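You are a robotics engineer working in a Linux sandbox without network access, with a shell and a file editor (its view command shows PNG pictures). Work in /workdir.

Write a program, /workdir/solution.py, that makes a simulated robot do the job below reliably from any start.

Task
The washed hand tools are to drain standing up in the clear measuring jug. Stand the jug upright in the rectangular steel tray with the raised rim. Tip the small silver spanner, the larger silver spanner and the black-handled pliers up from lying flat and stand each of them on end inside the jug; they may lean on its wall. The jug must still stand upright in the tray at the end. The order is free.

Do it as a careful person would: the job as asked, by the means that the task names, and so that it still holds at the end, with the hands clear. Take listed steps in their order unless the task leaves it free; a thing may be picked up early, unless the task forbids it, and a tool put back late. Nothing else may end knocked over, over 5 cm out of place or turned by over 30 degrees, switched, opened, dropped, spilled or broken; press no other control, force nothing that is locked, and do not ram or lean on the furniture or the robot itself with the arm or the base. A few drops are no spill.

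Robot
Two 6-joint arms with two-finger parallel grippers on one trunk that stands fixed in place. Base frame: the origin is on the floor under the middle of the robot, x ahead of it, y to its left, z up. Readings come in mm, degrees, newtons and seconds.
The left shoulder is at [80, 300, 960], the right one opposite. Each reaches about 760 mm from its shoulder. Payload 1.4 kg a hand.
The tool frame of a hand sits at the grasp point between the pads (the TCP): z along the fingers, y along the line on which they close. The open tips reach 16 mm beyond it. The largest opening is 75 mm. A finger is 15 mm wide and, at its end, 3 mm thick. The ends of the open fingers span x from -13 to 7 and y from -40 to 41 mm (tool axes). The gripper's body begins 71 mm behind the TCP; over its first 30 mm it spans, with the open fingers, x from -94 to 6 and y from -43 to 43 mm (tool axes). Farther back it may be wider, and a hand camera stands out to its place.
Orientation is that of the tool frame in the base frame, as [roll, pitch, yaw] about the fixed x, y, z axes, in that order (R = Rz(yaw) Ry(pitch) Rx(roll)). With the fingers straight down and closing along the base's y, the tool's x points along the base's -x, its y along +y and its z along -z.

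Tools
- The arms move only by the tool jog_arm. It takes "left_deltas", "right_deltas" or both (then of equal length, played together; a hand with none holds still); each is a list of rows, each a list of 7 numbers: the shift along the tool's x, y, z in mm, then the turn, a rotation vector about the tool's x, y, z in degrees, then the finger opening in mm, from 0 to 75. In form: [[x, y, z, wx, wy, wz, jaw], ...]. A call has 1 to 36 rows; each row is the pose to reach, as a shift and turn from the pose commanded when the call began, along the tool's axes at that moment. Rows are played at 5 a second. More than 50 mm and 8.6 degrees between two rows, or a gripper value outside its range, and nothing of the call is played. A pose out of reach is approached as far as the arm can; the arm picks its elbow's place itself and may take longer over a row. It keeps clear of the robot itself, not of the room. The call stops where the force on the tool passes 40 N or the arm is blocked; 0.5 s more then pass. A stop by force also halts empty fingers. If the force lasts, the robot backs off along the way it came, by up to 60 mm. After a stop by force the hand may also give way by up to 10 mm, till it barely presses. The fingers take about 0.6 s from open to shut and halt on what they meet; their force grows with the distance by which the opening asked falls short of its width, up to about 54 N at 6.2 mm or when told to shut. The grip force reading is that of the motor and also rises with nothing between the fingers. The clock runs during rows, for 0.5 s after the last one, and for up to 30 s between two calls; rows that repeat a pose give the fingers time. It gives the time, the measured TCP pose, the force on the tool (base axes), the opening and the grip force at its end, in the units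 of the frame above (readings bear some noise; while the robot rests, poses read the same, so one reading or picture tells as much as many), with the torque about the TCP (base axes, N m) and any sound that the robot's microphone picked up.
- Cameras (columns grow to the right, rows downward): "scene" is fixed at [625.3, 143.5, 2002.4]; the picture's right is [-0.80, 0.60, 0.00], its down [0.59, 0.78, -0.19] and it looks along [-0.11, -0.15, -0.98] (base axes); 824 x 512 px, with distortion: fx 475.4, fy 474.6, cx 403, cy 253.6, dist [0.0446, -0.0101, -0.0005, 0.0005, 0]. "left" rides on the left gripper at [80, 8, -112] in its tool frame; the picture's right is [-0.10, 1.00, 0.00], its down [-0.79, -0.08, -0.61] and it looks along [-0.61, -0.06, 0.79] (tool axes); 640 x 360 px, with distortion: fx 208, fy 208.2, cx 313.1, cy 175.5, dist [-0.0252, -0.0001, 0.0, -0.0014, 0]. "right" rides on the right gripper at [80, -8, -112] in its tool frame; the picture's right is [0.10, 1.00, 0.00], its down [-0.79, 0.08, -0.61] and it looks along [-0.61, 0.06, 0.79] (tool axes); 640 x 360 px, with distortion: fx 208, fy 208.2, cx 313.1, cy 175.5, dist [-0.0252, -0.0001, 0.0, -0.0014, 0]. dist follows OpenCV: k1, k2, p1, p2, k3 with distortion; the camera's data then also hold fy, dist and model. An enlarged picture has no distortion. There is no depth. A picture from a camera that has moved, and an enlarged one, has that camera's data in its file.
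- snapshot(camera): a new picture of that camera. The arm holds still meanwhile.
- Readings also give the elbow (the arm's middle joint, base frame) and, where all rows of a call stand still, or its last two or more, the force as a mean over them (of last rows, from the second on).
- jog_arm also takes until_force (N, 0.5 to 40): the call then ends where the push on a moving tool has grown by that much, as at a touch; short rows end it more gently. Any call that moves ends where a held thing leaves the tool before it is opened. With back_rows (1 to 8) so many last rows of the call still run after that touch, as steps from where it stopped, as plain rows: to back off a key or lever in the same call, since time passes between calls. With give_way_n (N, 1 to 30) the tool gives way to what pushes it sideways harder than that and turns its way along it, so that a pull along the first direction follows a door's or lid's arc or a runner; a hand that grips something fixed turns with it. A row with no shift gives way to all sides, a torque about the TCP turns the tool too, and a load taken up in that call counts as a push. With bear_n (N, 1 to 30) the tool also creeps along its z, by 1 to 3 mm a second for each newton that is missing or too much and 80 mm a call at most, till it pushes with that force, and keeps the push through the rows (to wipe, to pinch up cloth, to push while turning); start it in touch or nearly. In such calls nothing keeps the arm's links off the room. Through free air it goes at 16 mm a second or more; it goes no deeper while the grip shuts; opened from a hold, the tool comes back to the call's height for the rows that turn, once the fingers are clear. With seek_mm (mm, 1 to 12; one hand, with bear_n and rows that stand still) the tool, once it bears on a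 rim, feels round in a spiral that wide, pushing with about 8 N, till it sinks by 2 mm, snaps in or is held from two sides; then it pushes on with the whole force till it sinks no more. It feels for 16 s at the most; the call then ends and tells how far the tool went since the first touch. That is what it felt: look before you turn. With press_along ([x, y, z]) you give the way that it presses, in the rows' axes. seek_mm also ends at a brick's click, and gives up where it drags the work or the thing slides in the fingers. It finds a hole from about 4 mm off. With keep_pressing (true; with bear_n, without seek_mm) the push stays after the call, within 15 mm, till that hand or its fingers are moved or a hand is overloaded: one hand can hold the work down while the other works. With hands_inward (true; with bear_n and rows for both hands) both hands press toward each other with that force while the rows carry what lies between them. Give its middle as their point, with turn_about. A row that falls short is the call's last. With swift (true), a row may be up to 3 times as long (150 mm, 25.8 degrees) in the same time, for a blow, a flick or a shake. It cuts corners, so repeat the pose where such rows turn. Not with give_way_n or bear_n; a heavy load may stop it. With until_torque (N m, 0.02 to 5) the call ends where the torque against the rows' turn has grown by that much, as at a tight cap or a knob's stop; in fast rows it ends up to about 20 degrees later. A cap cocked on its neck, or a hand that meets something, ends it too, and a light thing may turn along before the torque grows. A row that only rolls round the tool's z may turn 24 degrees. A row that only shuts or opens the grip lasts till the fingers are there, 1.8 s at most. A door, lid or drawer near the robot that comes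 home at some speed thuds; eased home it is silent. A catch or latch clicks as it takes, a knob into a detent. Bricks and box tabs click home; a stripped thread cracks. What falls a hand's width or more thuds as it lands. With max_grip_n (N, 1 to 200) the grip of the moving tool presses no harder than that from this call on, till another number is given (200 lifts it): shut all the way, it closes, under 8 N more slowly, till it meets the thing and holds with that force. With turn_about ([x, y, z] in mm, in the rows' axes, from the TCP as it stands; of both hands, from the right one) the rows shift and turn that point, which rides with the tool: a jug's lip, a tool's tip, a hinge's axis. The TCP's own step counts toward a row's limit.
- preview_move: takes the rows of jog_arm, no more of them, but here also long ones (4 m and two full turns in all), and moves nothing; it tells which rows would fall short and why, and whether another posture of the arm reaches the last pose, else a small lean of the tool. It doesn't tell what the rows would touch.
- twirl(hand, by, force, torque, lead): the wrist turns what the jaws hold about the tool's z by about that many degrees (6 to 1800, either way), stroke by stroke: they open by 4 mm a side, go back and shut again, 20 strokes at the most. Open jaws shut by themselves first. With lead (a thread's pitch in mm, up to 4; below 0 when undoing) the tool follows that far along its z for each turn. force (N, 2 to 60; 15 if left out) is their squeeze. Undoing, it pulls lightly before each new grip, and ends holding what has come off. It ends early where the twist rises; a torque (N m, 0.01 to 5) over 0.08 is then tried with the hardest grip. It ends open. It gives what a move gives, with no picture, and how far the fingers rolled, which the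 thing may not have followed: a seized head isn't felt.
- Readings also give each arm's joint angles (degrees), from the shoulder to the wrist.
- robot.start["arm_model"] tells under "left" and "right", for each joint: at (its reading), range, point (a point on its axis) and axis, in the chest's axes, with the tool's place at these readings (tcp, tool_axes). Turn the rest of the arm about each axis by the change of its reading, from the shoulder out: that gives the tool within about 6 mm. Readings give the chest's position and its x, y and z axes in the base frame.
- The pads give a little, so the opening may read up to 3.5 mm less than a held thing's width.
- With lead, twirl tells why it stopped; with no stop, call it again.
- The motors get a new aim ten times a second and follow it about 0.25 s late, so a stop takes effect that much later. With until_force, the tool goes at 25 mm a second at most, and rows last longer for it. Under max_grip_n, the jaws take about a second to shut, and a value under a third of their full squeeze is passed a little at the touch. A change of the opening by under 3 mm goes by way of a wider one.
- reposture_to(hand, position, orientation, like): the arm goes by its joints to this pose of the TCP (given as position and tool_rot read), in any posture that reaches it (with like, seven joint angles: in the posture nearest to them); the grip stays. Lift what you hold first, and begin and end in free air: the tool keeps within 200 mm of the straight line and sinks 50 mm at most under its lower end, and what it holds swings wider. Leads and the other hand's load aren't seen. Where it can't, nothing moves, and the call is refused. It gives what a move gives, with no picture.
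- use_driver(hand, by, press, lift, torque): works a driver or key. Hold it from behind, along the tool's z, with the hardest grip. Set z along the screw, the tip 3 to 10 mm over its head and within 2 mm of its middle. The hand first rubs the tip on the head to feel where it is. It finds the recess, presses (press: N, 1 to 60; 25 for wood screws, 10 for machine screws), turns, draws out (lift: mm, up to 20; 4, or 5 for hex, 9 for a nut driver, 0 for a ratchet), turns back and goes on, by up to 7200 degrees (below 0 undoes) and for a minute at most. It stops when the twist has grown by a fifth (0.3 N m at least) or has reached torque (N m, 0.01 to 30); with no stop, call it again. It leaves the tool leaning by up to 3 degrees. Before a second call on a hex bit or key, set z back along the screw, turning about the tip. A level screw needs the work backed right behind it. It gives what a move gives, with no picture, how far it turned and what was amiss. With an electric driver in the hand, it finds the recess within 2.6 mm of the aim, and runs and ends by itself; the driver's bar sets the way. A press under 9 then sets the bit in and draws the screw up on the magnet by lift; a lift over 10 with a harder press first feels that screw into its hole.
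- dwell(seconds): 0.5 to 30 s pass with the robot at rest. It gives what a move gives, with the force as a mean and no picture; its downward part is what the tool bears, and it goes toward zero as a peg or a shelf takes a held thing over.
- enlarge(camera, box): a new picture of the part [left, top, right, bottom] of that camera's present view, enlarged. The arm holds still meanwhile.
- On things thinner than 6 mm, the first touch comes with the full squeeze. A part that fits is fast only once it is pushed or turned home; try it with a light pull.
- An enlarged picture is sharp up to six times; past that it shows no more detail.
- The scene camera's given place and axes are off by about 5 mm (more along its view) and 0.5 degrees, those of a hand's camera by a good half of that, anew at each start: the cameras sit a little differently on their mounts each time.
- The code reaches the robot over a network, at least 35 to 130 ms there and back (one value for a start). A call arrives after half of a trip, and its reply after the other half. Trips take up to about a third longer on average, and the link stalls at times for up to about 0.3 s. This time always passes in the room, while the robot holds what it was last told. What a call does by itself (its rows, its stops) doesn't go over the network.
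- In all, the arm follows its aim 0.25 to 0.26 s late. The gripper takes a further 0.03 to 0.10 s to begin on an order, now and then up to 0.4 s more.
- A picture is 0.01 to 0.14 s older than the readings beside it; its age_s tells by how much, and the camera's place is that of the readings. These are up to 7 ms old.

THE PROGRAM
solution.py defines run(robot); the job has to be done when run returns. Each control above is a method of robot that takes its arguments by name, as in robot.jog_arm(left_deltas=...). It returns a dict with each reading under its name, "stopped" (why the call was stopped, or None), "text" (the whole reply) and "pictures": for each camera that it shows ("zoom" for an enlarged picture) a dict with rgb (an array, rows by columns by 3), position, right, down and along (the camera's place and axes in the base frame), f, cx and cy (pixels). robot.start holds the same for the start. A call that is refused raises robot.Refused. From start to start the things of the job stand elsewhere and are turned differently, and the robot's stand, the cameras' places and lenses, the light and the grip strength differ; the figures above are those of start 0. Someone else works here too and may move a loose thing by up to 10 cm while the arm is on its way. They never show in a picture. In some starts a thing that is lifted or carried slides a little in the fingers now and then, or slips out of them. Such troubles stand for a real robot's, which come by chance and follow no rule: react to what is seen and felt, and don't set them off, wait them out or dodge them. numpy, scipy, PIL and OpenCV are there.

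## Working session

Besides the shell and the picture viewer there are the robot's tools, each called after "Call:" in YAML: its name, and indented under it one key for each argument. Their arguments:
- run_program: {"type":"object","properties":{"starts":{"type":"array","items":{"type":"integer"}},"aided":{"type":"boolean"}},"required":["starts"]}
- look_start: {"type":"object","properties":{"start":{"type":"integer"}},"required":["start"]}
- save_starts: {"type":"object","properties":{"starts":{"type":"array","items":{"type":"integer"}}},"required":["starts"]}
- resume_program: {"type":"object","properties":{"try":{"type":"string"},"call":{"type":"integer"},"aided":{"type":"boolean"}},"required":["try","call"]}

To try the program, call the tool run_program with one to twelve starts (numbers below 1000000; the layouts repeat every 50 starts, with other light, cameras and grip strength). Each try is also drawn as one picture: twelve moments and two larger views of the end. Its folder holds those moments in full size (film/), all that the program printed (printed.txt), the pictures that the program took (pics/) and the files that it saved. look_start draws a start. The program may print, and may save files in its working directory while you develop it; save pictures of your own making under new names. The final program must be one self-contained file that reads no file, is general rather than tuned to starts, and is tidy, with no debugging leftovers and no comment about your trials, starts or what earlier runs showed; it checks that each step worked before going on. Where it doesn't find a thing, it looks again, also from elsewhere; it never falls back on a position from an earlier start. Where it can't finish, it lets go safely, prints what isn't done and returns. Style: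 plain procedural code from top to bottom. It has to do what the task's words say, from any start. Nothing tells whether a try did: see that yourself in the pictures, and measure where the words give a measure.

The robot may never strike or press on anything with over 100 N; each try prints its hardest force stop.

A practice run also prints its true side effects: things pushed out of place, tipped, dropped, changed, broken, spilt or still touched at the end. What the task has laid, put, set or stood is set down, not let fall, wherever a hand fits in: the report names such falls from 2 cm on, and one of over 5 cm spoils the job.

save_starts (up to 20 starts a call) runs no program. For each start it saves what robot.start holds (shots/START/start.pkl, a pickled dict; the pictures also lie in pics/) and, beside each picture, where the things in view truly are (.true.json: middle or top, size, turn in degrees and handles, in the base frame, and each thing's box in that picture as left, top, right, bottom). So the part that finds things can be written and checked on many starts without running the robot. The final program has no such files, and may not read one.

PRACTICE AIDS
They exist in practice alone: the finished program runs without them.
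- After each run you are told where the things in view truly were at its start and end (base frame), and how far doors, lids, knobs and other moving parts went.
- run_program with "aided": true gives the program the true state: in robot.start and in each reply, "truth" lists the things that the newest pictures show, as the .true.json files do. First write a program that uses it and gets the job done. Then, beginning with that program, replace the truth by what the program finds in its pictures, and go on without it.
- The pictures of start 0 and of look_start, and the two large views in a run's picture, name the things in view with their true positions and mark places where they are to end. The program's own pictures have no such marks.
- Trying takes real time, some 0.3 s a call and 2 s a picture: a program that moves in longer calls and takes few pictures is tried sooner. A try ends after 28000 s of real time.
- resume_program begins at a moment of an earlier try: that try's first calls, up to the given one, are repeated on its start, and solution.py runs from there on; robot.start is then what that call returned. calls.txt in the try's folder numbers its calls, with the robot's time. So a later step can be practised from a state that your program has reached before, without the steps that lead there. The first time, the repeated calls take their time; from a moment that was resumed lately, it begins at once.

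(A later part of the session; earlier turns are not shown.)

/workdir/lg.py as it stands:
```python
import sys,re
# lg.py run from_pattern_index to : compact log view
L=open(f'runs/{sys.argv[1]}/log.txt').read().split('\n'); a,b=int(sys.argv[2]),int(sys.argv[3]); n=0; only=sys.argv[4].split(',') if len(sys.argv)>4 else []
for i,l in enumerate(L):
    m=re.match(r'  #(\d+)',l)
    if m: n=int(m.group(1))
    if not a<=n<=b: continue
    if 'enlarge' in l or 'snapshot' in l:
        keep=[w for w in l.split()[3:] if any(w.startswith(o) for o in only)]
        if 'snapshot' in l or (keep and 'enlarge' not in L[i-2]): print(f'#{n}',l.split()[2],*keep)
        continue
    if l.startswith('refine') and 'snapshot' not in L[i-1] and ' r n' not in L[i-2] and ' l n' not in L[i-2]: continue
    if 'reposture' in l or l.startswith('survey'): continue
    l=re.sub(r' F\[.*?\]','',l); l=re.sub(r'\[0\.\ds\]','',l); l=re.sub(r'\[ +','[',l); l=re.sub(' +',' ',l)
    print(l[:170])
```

```bash
cd /workdir && python3 lg.py 012_start16 126 146 pl | head -32; echo ...; python3 lg.py 012_start16 196 244 pl,jug; grep "refine(pic jug" runs/012_start16/log.txt | cut -c1-110 | tail -12
```

```text
 #126 t210.8 l n1 err [-1.4 6.5 0.5] [-0. -0.6 0.4] at [521.4 518.4 937. ] w37.8/38 g0.2 
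 #127 t211.5 l n1 err [-1.4 6.4 4. ] [-0. -0.6 0.5] at [521.5 518.5 937.1] w37.8/38 g0.0 
 #128 t212.3 l n1 err [-1.4 6.7 8. ] [0.1 -1. 0.5] at [521.3 518.9 936.5] w37.8/38 g0.0 
 #129 t213.1 l n1 err [-1.5 6.7 11.7] [-0.1 -1.2 0.5] at [521.4 518.5 936.9] w37.6/38 g0.2 
lower_to_touch(left 902.26) -> True 
touch_bench(left ([521.7 515.9 918.3],.)) -> True 
 #130 t213.8 l n1 err [-1.4 5.1 8.6] [-0. -1.2 0.4] at [521.4 517.3 933.3] w27.8/28 g0.1 
 #131 t214.8 l n1 err [0.9 0.4 8.3] [-0.1 -1.2 -0.2] at [523.5 512.4 933.3] w19.2/20 g0.0 
 #132 t215.7 l n1 err [0.2 -0.3 7.1] [-0.2 -1. -0.2] at [522.7 511.7 931.8] w0.0/0 g46.3 
 #133 t217.9 l n8 err [1.3 -2.9 4.5] [-0.4 -0.7 -0.2] at [522.9 512.8 968. ] w38.1/38 g0.0 
pick_up(left pliers grip(a16 b36 [-66.4 -26.3 18.3])) -> the fingers missed the pliers 
 #134 t221.6 l n16 err [3.2 1.6 1. ] [-0.1 -0.4 -0.1] at [151.7 568.8 1103.3] w38.1/38 g0.0 
#136 scene pliers[561,455,905]y-95t0z898
plan_pick(left pliers) -> grip(a16 b36 [-66.4 -26.3 18.3]) 
 #139 t226.9 l n16 err [-1.8 1.6 1.3] [0.3 0.3 -0.1] at [527.3 528.1 964.8] w38.1/38 g0.0 
#140 left pliers[561,455,905]y-95t0z898
refine(pic pliers [549.1 458.2 264.9] False (4,4,1.50) 200) -> (0.59,[544.1 449.3 269.5]) 
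 #141 t229.4 l n9 err [0.3 4.1 0.5] [-0.2 -0.7 0.1] at [518.7 520.2 937.2] w38.1/38 g0.0 
 #142 t230.2 l n1 err [0.5 6.6 0.3] [-0.1 -0.8 0.3] at [518.5 518.9 936.7] w38.1/38 g0.0 
 #143 t230.9 l n1 err [0.5 6.7 4. ] [0. -0.9 0.3] at [518.5 518.9 937.1] w37.9/38 g0.0 
 #144 t231.7 l n1 err [0.5 6.8 7.8] [-0.3 -1.3 0.4] at [518.4 518.9 937. ] w37.9/38 g0.1 
 #145 t232.4 l n1 err [0.3 6.9 11.9] [-0.4 -1.6 0.4] at [518.2 518.9 936.1] w37.9/38 g0.1 
lower_to_touch(left 902.26) -> True 
touch_bench(left ([518.4 516. 918.3],.)) -> True 
 #146 t233.2 l n1 err [-0. 5.4 8.8] [-0.5 -1.5 0.3] at [517.6 517.3 933.3] w27.8/28 g0.1 
...
 #196 t297.2 l n1 err [0.3 1.5 10. ] [0.6 -0.6 0.3] at [541.1 494.9 928.9] w19.9/20 g0.1 
 #197 t298.2 l n1 err [1. 1.4 9.4] [0.9 -0.8 0.2] at [541.5 494.5 928. ] w9.2/0 g59.9 
 #198 t300.5 l n9 err [-6.5 -2.5 -11.4] [-0.4 2.2 -0. ] at [534.5 491.8 945.9] w9.2/0 g60.3 
pick_up(left pliers grip(a20 b-12 [-35.1 -19.8 18. ])) -> None 
 #199 t303.5 l n12 err [-3.1 -2.6 -5.5] [-1.7 0.8 0. ] at [484.3 478.1 947.4] w9.2/0 g59.6 
 #200 t305.6 l n8 err [1. -0.3 3.2] [-0.3 -0.1 -0.2] at [488.4 480.1 929.7] w9.1/0 g59.9 
 #201 t306.4 l n1 err [2.2 -0.3 2.5] [-0.2 -0.3 -0.1] at [488.5 480.3 929.2] w9.1/0 g59.8 
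 #202 t307.1 l n1 err [1.9 0. 6.2] [0.3 -0.5 -0.2] at [487.8 481.4 929.2] w9.1/0 g59.6 
 #203 t307.9 l n1 err [1.7 0.4 9.9] [0.6 -0.5 -0.3] at [488. 481.3 929.1] w9.1/0 g60.1 
 #204 t308.7 l n1 err [1.7 0.6 13.9] [1.2 -0.4 -0.4] at [488. 482. 928.9] w9.2/0 g59.7 
lower_to_touch(left 902.04) -> True 
touch_bench(left ([487.3 480.4 918. ],.)) -> True 
 #205 t309.6 l n1 err [7.6 3.6 15.1] [2.7 -2. -0.7] at [493.9 484.8 930.4] w30.3/30 g0.1 
 #206 t312.0 l n9 err [-0.5 0.8 2.2] [0.5 0.1 -0.4] at [486.5 481.2 965.3] w30.3/30 g0.1 
lay_down(left pliers grip(a20 b-12 [-35.1 -19.8 18. ]) [522. 460. 300.]) -> None 
 #207 t318.0 l n27 err [-0.2 0.1 0.7] [-0.4 0.7 -0.2] at [148.6 567.6 1103.2] w30.3/30 g0.1 
#209 scene jug[484,31,976]y-126t0z904 pliers[533,470,905]y-59t0z898
plan_pick(left pliers) -> grip(a24 b12 [-67.9 -20. 17.9]) 
 #212 t323.2 l n17 err [-3.1 0.6 1.9] [0.5 0. -0.1] at [469.3 510.7 964.2] w38.3/38 g0.2 
#213 left jug[484,31,976]y-126t0z904 pliers[533,470,905]y-59t0z898
refine(pic pliers [524.9 462. 301.2] False (4,4,1.50) 200) -> (0.63,[531.4 458.9 301.9]) 
 #214 t325.7 l n9 err [-0.5 1.7 5.9] [0.6 -0.4 -0.4] at [478.4 507.5 937. ] w38.3/38 g0.0 
 #215 t326.9 l n1 err [-1. 1. 0.2] [0.2 -0.1 -0. ] at [477.8 505.6 931.1] w38.3/38 g0.1 
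 #216 t327.6 l n1 err [-1.1 1.2 4.2] [0.2 -0.1 -0. ] at [477.5 505.4 930.6] w38.3/38 g0.4 
 #217 t328.4 l n1 err [-1.1 1.2 8. ] [-0.2 -0.4 0.1] at [477.4 505.6 930.5] w38.3/38 g0.0 
 #218 t329.1 l n1 err [-1.3 1.4 11.8] [-0.7 -1. 0.4] at [477.3 505.5 930.8] w38.3/38 g0.4 
lower_to_touch(left 901.95) -> True 
touch_bench(left ([478.5 505.9 917.9],.)) -> True 
 #219 t330.1 l n1 err [-1.1 1.1 10.8] [-0.5 -0.9 0.2] at [477.3 505.1 929.6] w28.3/28 g0.0 
 #220 t331.0 l n1 err [-1. 1.1 9.8] [-0.4 -0.8 0.4] at [477.1 505.5 928.7] w20.6/20 g0.2 
 #221 t332.0 l n1 err [-1. 0.9 9.4] [-0.3 -0.7 0.2] at [477.5 505.1 928.2] w9.3/0 g60.1 
 #222 t334.4 l n9 err [-4.6 -0.1 -8. ] [-0.1 1.6 0.2] at [474.4 505.3 949.2] w9.2/0 g60.2 
pick_up(left pliers grip(a24 b12 [-67.9 -20. 17.9])) -> None 
 #223 t340.6 l n28 err [-0.8 2.4 -18.9] [1.4 3.8 0.2] at [495.2 157.9 1242.5] w9.1/0 g60.2 
 #224 t344.0 l n14 err [-4.9 2.7 -16.2] [1.8 2.9 -0.2] at [497.1 77.1 1225.2] w9.1/0 g59.7 
#225 scene jug[484,31,976]y-126t0z904 pliers[500,30,1151]y-167t87z1061
refine(pic jug [499.1 44.1 234.1]) -> (0.25,[498.9 44.8 233. ]) 
 #226 t350.2 l n28 err [4.8 -2.7 7.8] [-0.4 -1.7 -0.2] at [518. 69.4 1089.6] w9.1/0 g60.2 
 #227 t352.0 l n6 err [8.2 -4.2 15.4] [-1.1 -2.9 -0.2] at [515.6 70.6 1089. ] w9.1/0 g60.0 
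 #228 t352.8 l n1 err [9.9 -5.7 18.4] [-1.5 -3.6 -0.1] at [517.7 69.5 1088.2] w9.1/0 g60.0 
 #229 t353.5 l n1 err [11.2 -5.6 21.7] [-1.8 -4.1 -0.1] at [518.9 68.4 1088. ] w9.1/0 g59.8 
lower_to_touch(left 1045.24) -> True 
 #230 t354.4 l n1 err [2.6 -1.7 7.4] [-0.4 -1.1 -0.1] at [510.8 72.5 1072.8] w23.3/23 g0.0 
 #231 t356.8 l n9 err [3.7 -2.2 -0.9] [-0. -0.3 -0.2] at [490.8 83.1 1078.7] w23.3/23 g0.0 
 #232 t359.4 l n10 err [-1. 0.9 0.5] [-0.1 -0.4 -0.2] at [486.1 86.1 1150.3] w23.3/23 g0.0 
stand_in_jug(left pliers grip(a24 b12 [-67.9 -20. 17.9])) -> None 
 #233 t364.9 l n25 err [1.1 2. 1.3] [0.4 -0.1 0.1] at [149.6 568.9 1103.3] w23.3/23 g0.1 
#235 scene jug[485,31,976]y-127t0z904 pliers[495,38,986]y123t61z901
#238 scene jug[485,31,976]y-127t0z904 pliers[495,38,986]y123t61z901

refine(pic jug [499.2 43.8 233.9] False (5,5,4) 300) -> (0.44,[499.2 43.9 234. ]) [0.1s]
refine(pic jug [499.2 43.9 234. ] False (5,5,4) 300) -> (0.44,[499.1 44.1 234.1]) [0.1s]
refine(pic jug [499.1 44.1 234.1] False (5,5,4) 300) -> (0.44,[499.1 43.9 234. ]) [0.1s]
refine(pic jug [499.1 43.9 234. ] False (5,5,4) 300) -> (0.45,[499.2 44. 234.1]) [0.1s]
refine(pic jug [499.2 44. 234.1] False (5,5,4) 300) -> (0.44,[499.2 43.9 234. ]) [0.1s]
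refine(pic jug [499.2 43.9 234. ] False (5,5,4) 300) -> (0.44,[499.1 44.1 234.1]) [0.1s]
refine(pic jug [499.1 44.1 234.1]) -> (0.25,[498.9 44.8 233. ]) [0.0s]
refine(pic jug [499.1 44.1 234.1] False (5,5,4) 300) -> (0.38,[499.9 44.2 233.9]) [0.1s]
refine(pic jug [774. 310. 240.] False) -> (0.24,[774.7 310.1 240.4]) [0.0s]
refine(pic jug [500. 44. 234.] False) -> (0.36,[499.6 43.7 233.6]) [0.0s]
refine(pic jug [ 656. -394.  36.] False) -> (0.20,[ 655.6 -392.9  36.5]) [0.0s]
refine(pic jug [ 642. -372. 168.] False) -> (0.19,[ 642.2 -369.9 168.9]) [0.0s]
```

```bash
cd /workdir && grep -n "plan_pick\|plan_r\|stand_in\|pick_up\|^rake" runs/012_start10/log.txt | cut -c1-150; python3 lg.py 012_start10 70 92 sm
```

```text
107:plan_pick(left small spanner) -> grip(a24 b0 [-50.7   0.   16.7]) [0.1s]
119:pick_up(left small spanner grip(a24 b0 [-50.7   0.   16.7])) -> the fingers missed the small spanner [0.2s]
145:plan_pick(left small spanner) -> None [0.0s]
146:plan_relay(left small spanner) -> None [0.0s]
147:plan_rake(left small spanner) -> None [0.0s]
148:plan_pick(left large spanner) -> None [0.0s]
149:plan_relay(left large spanner) -> None [0.0s]
150:plan_rake(left large spanner) -> (([666.1 377.1 916.3],.),[-144.   0.9  0. ],75,[516.6 378. 269.7]) [0.2s]
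162:rake(left large spanner ([666.1 377.1 916.3],.) [-144.   0.9  0. ] 75 [516.6 378. 269.7]) -> None [0.2s]
176:plan_pick(left small spanner) -> None [0.0s]
177:plan_relay(left small spanner) -> None [0.0s]
178:plan_rake(left small spanner) -> None [0.0s]
179:plan_pick(left large spanner) -> grip(a12 b0 [51.9 -0.  16.7]) [0.1s]
192:pick_up(left large spanner grip(a12 b0 [51.9 -0.  16.7])) -> None [0.2s]
194:stand_in_jug(left large spanner grip(a12 b0 [51.9 -0.  16.7])) -> the large spanner slipped out of the fingers [0.1s]
216:plan_pick(left small spanner) -> None [0.0s]
217:plan_relay(left small spanner) -> None [0.0s]
218:plan_rake(left small spanner) -> None [0.0s]
219:plan_pick(left large spanner) -> None [0.0s]
220:plan_relay(left large spanner) -> None [0.0s]
221:plan_rake(left large spanner) -> (([608.7 301.9 917.2],.),[-52.5 -12.8  0. ],75,[548.5 287.2 283.7]) [0.1s]
233:rake(left large spanner ([608.7 301.9 917.2],.) [-52.5 -12.8  0. ] 75 [548.5 287.2 283.7]) -> None [0.2s]
255:plan_pick(left small spanner) -> None [0.0s]
256:plan_relay(left small spanner) -> None [0.0s]
257:plan_rake(left small spanner) -> None [0.0s]
258:plan_pick(left large spanner) -> None [0.0s]
259:plan_relay(left large spanner) -> None [0.0s]
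260:plan_rake(left large spanner) -> (([593.6 300.2 917.2],.),[-53. -10.4  0. ],75,[532.9 288.3 281.1]) [0.1s]
272:rake(left large spanner ([593.6 300.2 917.2],.) [-53. -10.4  0. ] 75 [532.9 288.3 281.1]) -> None [0.1s]
286:plan_pick(left small spanner) -> None [0.0s]
287:plan_relay(left small spanner) -> None [0.0s]
288:plan_rake(left small spanner) -> None [0.0s]
289:plan_pick(left large spanner) -> grip(a18 b0 [-59.3   0.   16.8]) [0.1s]
301:pick_up(left large spanner grip(a18 b0 [-59.3   0.   16.8])) -> None [0.1s]
314:stand_in_jug(left large spanner grip(a18 b0 [-59.3   0.   16.8])) -> None [0.3s]
336:plan_pick(left small spanner) -> None [0.0s]
337:plan_relay(left small spanner) -> (grip(a20 b0 [-4.8  0.  16.7]),[516. 295. 285.]) [0.1s]
349:pick_up(left small spanner grip(a20 b0 [-4.8  0.  16.7])) -> None [0.1s]
371:plan_pick(left small spanner) -> grip(a24 b0 [-50.7   0.   16.7]) [0.1s]
383:pick_up(left small spanner grip(a24 b0 [-50.7   0.   16.7])) -> None [0.1s]
396:stand_in_jug(left small spanner grip(a24 b0 [-50.7   0.   16.7])) -> None [0.2s]
406:plan_pick(left pliers) -> grip(a16 b-42 [-65.1  48.6  17.8]) [0.1s]
421:pick_up(left pliers grip(a16 b-42 [-65.1  48.6  17.8])) -> the fingers missed the pliers [0.2s]
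 #70 t118.5 l n17 err [-2.2 1.7 1.6] [0.6 -0.3 -0. ] at [511.8 375.7 962.9] w38.2/38 g0.1 
#71 left small[514,275,903]y-65t1z899
refine(pic small spanner [533.4 327.3 292.3] False (4,4,1.50) 200) -> (0.33,[530.2 316. 295. ]) 
 #72 t121.0 l n9 err [1.3 5.4 4.9] [0.4 -0.4 0.3] at [509.8 366.9 931.3] w38.2/38 g0.1 
 #73 t121.8 l n1 err [2.1 9.8 5. ] [0.5 -0.8 0.8] at [509.6 366.8 931.5] w38.2/38 g0.0 
 #74 t122.6 l n1 err [2.2 10. 8.6] [0.5 -0.8 0.8] at [509.6 366.8 931.1] w38.2/38 g0.4 
 #75 t123.3 l n1 err [2.2 9.9 12.6] [0.6 -1.4 0.8] at [509.7 366.6 931.1] w38.2/38 g0.1 
lower_to_touch(left 900.65) -> True 
touch_bench(left ([508.8 361.9 916.7],.)) -> True 
 #76 t124.3 l n1 err [-3.1 6.3 11.8] [0.1 -0.1 0.3] at [504.6 362.6 930.5] w0.0/0 g39.8 
 #77 t126.7 l n9 err [-0.1 -0. 0.1] [0.1 -0.3 0.1] at [508.9 361.8 961.8] w38.0/38 g0.0 
pick_up(left small spanner grip(a24 b0 [-50.7 0. 16.7])) -> the fingers missed the small spanner 
 #78 t130.9 l n18 err [0.5 1.1 -1.4] [-0.5 -0.3 0.2] at [150. 545.3 1096.4] w38.0/38 g0.1 
#80 scene small[514,275,903]y-65t1z899
#86 scene small[514,275,903]y-65t1z899
plan_pick(left small spanner) -> None 
plan_relay(left small spanner) -> None 
plan_rake(left small spanner) -> None 
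plan_pick(left large spanner) -> None 
plan_relay(left large spanner) -> None 
plan_rake(left large spanner) -> (([666.1 377.1 916.3],.),[-144. 0.9 0. ],75,[516.6 378. 269.7]) 
```

```bash
cd /workdir; ls; wc -l src/*.py; cat build.sh; cat src/p1*.py src/p2*.py
```

```text
__pycache__
build.sh
dev.py
dev_solution.py
devwrap.py
fit1.py
fit2.pkl
fit2.py
fit3.py
kin.py
lg.py
main.py
manh.py
models.py
mv.py
pics
runs
shots
solution.py
src
start0
summ.py
t_cal.py
t_find.py
t_jt.py
t_jug.py
t_jug2.py
t_plan.py
t_rake.py
t_reach.py
t_tools.py
  180 src/p1.py
  141 src/p2.py
  170 src/p3.py
  213 src/p4.py
  139 src/p5.py
  113 src/p6.py
  190 src/p7.py
  101 src/p8.py
   21 src/p9.py
 1268 total
cd /workdir; cat src/p*.py > main.py
"""Stand the measuring jug in the tray, then stand two spanners and the pliers in the jug.

Lengths are in mm and angles in degrees. A pose is a pair (position, rotation matrix) in the
base frame; the place of a thing on the bench is (x, y, yaw).
"""
import cv2
import numpy as np
from scipy.fft import fft2, ifft2, next_fast_len
from scipy.ndimage import map_coordinates
from scipy.optimize import least_squares, minimize
from scipy.spatial import cKDTree
from scipy.spatial.transform import Rotation

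BENCH = 900.0
UP = np.array([0.0, 0.0, 1.0])
SIDE = {"left": 1.0, "right": -1.0}


# ---------------------------------------------------------------- geometry

def unit(v):
    v = np.asarray(v, float)
    return v / (np.linalg.norm(v, axis=-1, keepdims=True) + 1e-12)


def wrap(angle):
    return (angle + 180) % 360 - 180


def azimuth(v):
    return np.degrees(np.arctan2(v[1], v[0]))


def turn(vector):
    return Rotation.from_rotvec(vector, degrees=True).as_matrix()


def turn_vector(R):
    return Rotation.from_matrix(R).as_rotvec(degrees=True)


def rot_x(angle):
    c, s = np.cos(np.radians(angle)), np.sin(np.radians(angle))
    return np.array([[1, 0, 0], [0, c, -s], [0, s, c]])


def rot_y(angle):
    c, s = np.cos(np.radians(angle)), np.sin(np.radians(angle))
    return np.array([[c, 0, s], [0, 1, 0], [-s, 0, c]])


def rot_z(angle):
    c, s = np.cos(np.radians(angle)), np.sin(np.radians(angle))
    return np.array([[c, -s, 0], [s, c, 0], [0, 0, 1]])


def on_bench(place):
    return np.array([place[0], place[1], BENCH]), rot_z(place[2])


def apply(pose, points):
    return np.asarray(points, float) @ pose[1].T + pose[0]


def chain(a, b):
    return a[0] + a[1] @ b[0], a[1] @ b[1]


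def inverse(pose):
    return -pose[1].T @ pose[0], pose[1].T


def shifted(pose, shift):
    return pose[0] + shift, pose[1]


# ---------------------------------------------------------------- shapes of the things

JUG_HEIGHT, JUG_RIM, JUG_BASE = 145.0, 59.0, 49.7
JUG_FLOOR = 4.0
TRAY_HALF, TRAY_HEIGHT, TRAY_FLOOR = np.array([119.0, 89.0]), 18.0, 4.0


def arc(x, y, radius, z, start=0, end=360):
    a = np.radians(np.linspace(start, end, max(6, int(abs(end - start) / 6))))
    return np.c_[x + radius * np.cos(a), y + radius * np.sin(a), np.full(len(a), z)]


def polyline(points, z):
    return np.c_[np.array(points, float), np.full(len(points), z)]


def outline(curves, step=2.0):
    """Evenly spaced points, their tangents and their weights along (curve, weight) pairs."""
    points, tangents, weights = [], [], []
    for curve, weight in curves:
        run = np.r_[0, np.cumsum(np.linalg.norm(np.diff(curve, axis=0), axis=1))]
        count = max(1, round(run[-1] / step))
        at = (np.arange(count) + 0.5) * run[-1] / count
        behind, ahead = (np.stack([np.interp(at + d, run, c) for c in curve.T], 1) for d in (-0.3, 0.3))
        points.append((behind + ahead) / 2)
        tangents.append(unit(ahead - behind))
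        weights.append(np.full(count, float(weight)))
    return np.vstack(points), np.vstack(tangents), np.concatenate(weights)


def spanner_outline(ring, ring_out, ring_in, head, head_out, gap, half_widths, z):
    xs = [ring + 0.85 * ring_out, ring + ring_out + 8, head - head_out - 20, head - head_out - 8,
          head - 0.78 * head_out]
    mouth = np.degrees(np.arcsin(gap / head_out))
    curves = [(arc(ring, 0, ring_out, z + 1, 38, 322), 1), (arc(ring, 0, ring_in, z + 3), 1),
              (arc(head, 0, head_out, z, 15 + mouth, 140), 1), (arc(head, 0, head_out, z, 15 - mouth, -140), 1)]
    for s in (1, -1):
        jaw = polyline([[-1, s * gap], [0.85 * head_out, s * gap]], z + 1) @ rot_z(15).T + [head, 0, 0]
        curves += [(polyline(np.c_[xs, s * np.array(half_widths)], z), 0.5), (jaw, 1)]
    return outline(curves)


HANDLE_A = np.array([[-88, 38.7], [-70, 38.7], [-60, 38.1], [-50, 36.1], [-40, 32.8], [-20, 24.3],
                     [0, 15.2], [13.5, 8.9]])
HANDLE_B = np.array([[-92.5, -12.3], [-80, -15.1], [-70, -17.1], [-60, -18.1], [-50, -18.2], [-40, -17.7],
                     [-20, -15.2], [0, -11.6], [13, -9.2]])


def pliers_outline():
    curves = [(arc(38.2, 0, 8.4, 9), 1)]
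    for middle in (HANDLE_A, HANDLE_B):
        across = 5 * unit(np.gradient(middle, axis=0)) @ [[0, 1], [-1, 0]]
        one, other = middle + across, middle - across
        curves += [(polyline(one, 6), 0.7), (polyline(other, 6), 0.7),
                   (polyline([one[0], other[0]], 6), 2), (polyline([one[-1], other[-1]], 7), 1)]
    for edge in ([[14.4, 10.4], [30, 5]], [[12, 4.7], [22, 0.5]], [[12, -5.2], [30, 3.5]],
                 [[15, -10.9], [31, -5]], [[44, 7], [49.5, 8.4], [80, 4.7]], [[44, -7.4], [49.5, -7.9], [78, -4.5]],
                 [[80, 3.1], [87, 3.2]], [[78.5, -3], [86, -3.2]], [[55, 0], [78, 0]]):
        curves.append((polyline(edge, 7), 1))
    return outline(curves)


def tray_outline():
    corners = [arc(*(signs * (TRAY_HALF - 12)), 12, TRAY_HEIGHT - 1, 90 * i, 90 * i + 90)
               for i, signs in enumerate(np.array([[1, 1], [-1, 1], [-1, -1], [1, -1]]))]
    return outline([(np.vstack(corners + [corners[0][:1]]), 1)], 5)


def jug_outline(eye=None):
    """The jug's edges, its handle toward +x; with the eye's place in its frame, also its flanks."""
    spout = [[-41.7, 41.7], [-56, 23.5], [-67, 9.5], [-71, 3], [-71, -3], [-67, -9.5], [-56, -23.5], [-41.7, -41.7]]
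    curves = [(arc(0, 0, JUG_RIM, JUG_HEIGHT - 1, -135, 135), 1), (polyline(spout, JUG_HEIGHT - 1), 1.5),
              (arc(0, 0, JUG_BASE, 3), 0.7), (arc(0, 0, 41.5, 2), 0.3)]
    curves += [(polyline([[62, y], [88, y]], 133), 2) for y in (11, -11)]
    if eye is not None:
        bar = np.array([94.0, 0, 0])
        section = np.array([6.5, 11, 0])
        across = section * unit(section * np.cross(UP, eye - bar))
        curves += [(bar + s * across + np.outer([35, 120], UP), 0.5) for s in (1, -1)]
        reach = JUG_BASE + (JUG_RIM - JUG_BASE) * eye[2] / JUG_HEIGHT
        if np.hypot(eye[0], eye[1]) > 1.1 * reach:
            spread = np.degrees(np.arccos(reach / np.hypot(eye[0], eye[1])))
            flank = np.array([[JUG_BASE, 0, 5], [JUG_RIM - 2, 0, 120]])
            curves += [(flank @ rot_z(azimuth(eye) + s * spread).T, 0.5) for s in (1, -1)]
    return outline(curves, 4)


OUTLINES = {
    "small spanner": spanner_outline(-62.3, 8.2, 5.7, 61, 11.5, 5.1, [5.2, 4.5, 5.4, 6.3, 7.4], 3.5),
    "large spanner": spanner_outline(-76.2, 10.8, 7.3, 75, 15, 6.6, [6.9, 6.1, 7.2, 8.3, 9.7], 4.5),
    "pliers": pliers_outline(),
    "tray": tray_outline(),
    "jug": jug_outline(),
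}
TOOLS = ("small spanner", "large spanner", "pliers")


def shape_of(name, flipped=False):
    """The outline of a thing; a flipped tool lies on its other face."""
    points, tangents, weights = OUTLINES[name]
    mirror = [1, -1 if flipped else 1, 1]
    return points * mirror, tangents * mirror, weights


# ---------------------------------------------------------------- pictures

def project(picture, points):
    """Pixel places of points; those behind the camera or far to its side land outside the picture."""
    d = np.asarray(points, float) - picture["position"]
    depth = np.maximum(d @ picture["along"], 1e-3)
    x, y = np.clip(d @ picture["right"] / depth, -2.4, 2.4), np.clip(d @ picture["down"] / depth, -2, 2)
    if "dist" in picture:
        k1, k2, p1, p2, k3 = picture["dist"]
        r = np.minimum(x * x + y * y, 4)
        gain = 1 + r * (k1 + r * (k2 + r * k3))
        x, y = x * gain + 2 * p1 * x * y + p2 * (r + 2 * x * x), y * gain + p1 * (r + 2 * y * y) + 2 * p2 * x * y
    return np.stack([picture["cx"] + picture["f"] * x, picture["cy"] + picture.get("fy", picture["f"]) * y], -1)


def in_picture(picture, pixels, border=3):
    rows, columns = picture["rgb"].shape[:2]
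    return ((pixels >= border) & (pixels < [columns - border, rows - border])).all(-1)


def log_grey(picture):
    return np.log(picture["rgb"].astype(np.float32).mean(2) + 12)


def edge_field(grey, valid=None, blur=1.0):
    """Edge directions as complex numbers of doubled angle, of length 1 at clear edges."""
    grey = cv2.GaussianBlur(grey, (0, 0), blur)
    slope = cv2.Sobel(grey, cv2.CV_32F, 1, 0) + 1j * cv2.Sobel(grey, cv2.CV_32F, 0, 1)
    valid = np.ones(grey.shape, bool) if valid is None else valid
    size = np.abs(slope).astype(np.float32)
    nearby = cv2.resize(cv2.medianBlur(size[::6, ::6].copy(), 5), size.shape[::-1])
    noise = 2.5 * np.minimum(nearby, np.median(size[valid])) + 0.008
    return (-slope ** 2 / (size ** 2 + noise ** 2) * valid).astype(np.complex64)


def smooth(field, sigma):
    return cv2.GaussianBlur(field.real.copy(), (0, 0), sigma) + 1j * cv2.GaussianBlur(field.imag.copy(), (0, 0), sigma)


def edges(picture, spread):
    """The picture's edge field, spread over so many pixels."""
    cache = picture.setdefault("edges", {})
    if 0 not in cache:
        cache[0] = edge_field(log_grey(picture))
    if spread not in cache:
        cache[spread] = smooth(cache[0], spread)
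    return cache[spread]


def match(picture, shape, pose, spread, least_seen=0.6):
    """How well the picture's edges follow the shape at this pose: about 0 by chance, 1 at best."""
    points, tangents, weights = shape
    pixels = project(picture, apply(pose, points))
    step = project(picture, apply(pose, points + 0.3 * tangents)) - pixels
    seen = in_picture(picture, pixels)
    if "hidden" in picture:
        seen[seen] = ~picture["hidden"][tuple(pixels[seen, ::-1].astype(int).T)]
    direction = np.exp(-2j * np.arctan2(step[seen, 1], step[seen, 0]))
    found = map_coordinates(edges(picture, spread), pixels[seen, ::-1].T, order=1)
    return float((found * direction).real @ weights[seen] / max(weights[seen].sum(), least_seen * weights.sum()))


def best_fit(score, scales, spreads, draws=0, pull=0.002):
    """The parameters near zero, of about these sizes, that give the best score(parameters, spread)."""
    scales = np.array(scales, float)
    starts = np.vstack([np.zeros(len(scales)), np.random.default_rng(0).normal(size=(draws, len(scales)))])
    ranked = sorted(starts, key=lambda s: pull * s @ s - score(s * scales, spreads[0]))
    results = []
    for x in ranked[:3]:
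        for spread in spreads:
            simplex = x + np.vstack([np.zeros(len(x)), np.eye(len(x))]) * 0.4 * (spread + 0.5) / (spreads[0] + 0.5)
            result = minimize(lambda s: pull * s @ s - score(s * scales, spread), x, method="Nelder-Mead",
                              options={"initial_simplex": simplex, "xatol": 0.02, "fatol": 1e-3})
            x = result.x
        results.append((result.fun, x * scales))
    x = min(results, key=lambda r: r[0])[1]
    return x, score(x, spreads[-1])


# ---------------------------------------------------------------- finding things

AREA = np.array([[270.0, -680.0], [830.0, 680.0]])
CELL = 2


def plan_field(pictures, height):
    """The edge field of a level plane over the work area, rows along y and columns along x."""
    xs, ys = (np.arange(low, high) for low, high in AREA.T)
    grid = np.stack([*np.meshgrid(xs, ys), np.full((len(ys), len(xs)), height)], -1)
    total, cover = 0, 1e-6
    for picture in pictures:
        pixels = project(picture, grid).astype(np.float32)
        valid = in_picture(picture, pixels, 5)
        if "hidden" in picture:
            valid &= cv2.remap(picture["hidden"].astype(np.uint8), pixels, None, cv2.INTER_NEAREST) == 0
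        if valid.any():
            grey = cv2.remap(log_grey(picture), pixels, None, cv2.INTER_LINEAR, borderMode=cv2.BORDER_REPLICATE)
            total, cover = total + edge_field(grey, valid), cover + valid
    field = smooth(total / cover + np.zeros(grid.shape[:2], np.complex64), 1.2)
    return field[::CELL, ::CELL]


def search(pictures, name, flipped=False, count=5, fields=None):
    """The places in the work area where the pictures look most like the thing, best first."""
    points, tangents, weights = shape_of(name, flipped)
    fields = {} if fields is None else fields
    layers = np.where(points[:, 2] > 100, JUG_HEIGHT - 3, np.where(points[:, 2] > 15, TRAY_HEIGHT, 4))
    columns, rows = ((AREA[1] - AREA[0]) / CELL).astype(int)
    size = next_fast_len(rows + 40), next_fast_len(columns + 40)
    for layer in set(layers) - set(fields):
        fields[layer] = fft2(plan_field(pictures, BENCH + layer).astype(np.complex64), size)
    best, best_yaw = np.full((rows, columns), -1.0), np.zeros((rows, columns))
    for yaw in np.arange(0, 180 if name == "tray" else 360, 6 if name == "jug" else 3):
        cells = np.round(points @ rot_z(yaw).T / CELL).astype(int)
        directions = np.exp(2j * np.radians(azimuth(tangents.T) + yaw)) * weights / weights.sum()
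        spectrum = 0
        for layer in set(layers):
            stamp, part = np.zeros(size, np.complex64), layers == layer
            np.add.at(stamp, (cells[part, 1], cells[part, 0]), directions[part])
            spectrum = spectrum + fields[layer] * fft2(stamp).conj()
        score = ifft2(spectrum).real[:rows, :columns]
        best_yaw[score > best] = yaw
        best = np.maximum(best, score)
    found = []
    for _ in range(count):
        row, column = np.unravel_index(best.argmax(), best.shape)
        found.append((best[row, column], np.r_[AREA[0] + CELL * np.array([column, row]), best_yaw[row, column]]))
        best[max(row - 5, 0):row + 6, max(column - 5, 0):column + 6] = -1
    return found


def refine(picture, name, place, flipped=False, reach=(2.5, 2.5, 2.0), draws=0):
    """The place near the given one at which the thing fits the picture best, and how well it fits."""
    shape = shape_of(name, flipped)
    if name == "jug":
        shape = jug_outline(apply(inverse(on_bench(place)), picture["position"]))
    x, score = best_fit(lambda x, spread: match(picture, shape, on_bench(place + x), spread),
                        reach, (3, 1), draws)
    return score, place + x
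```

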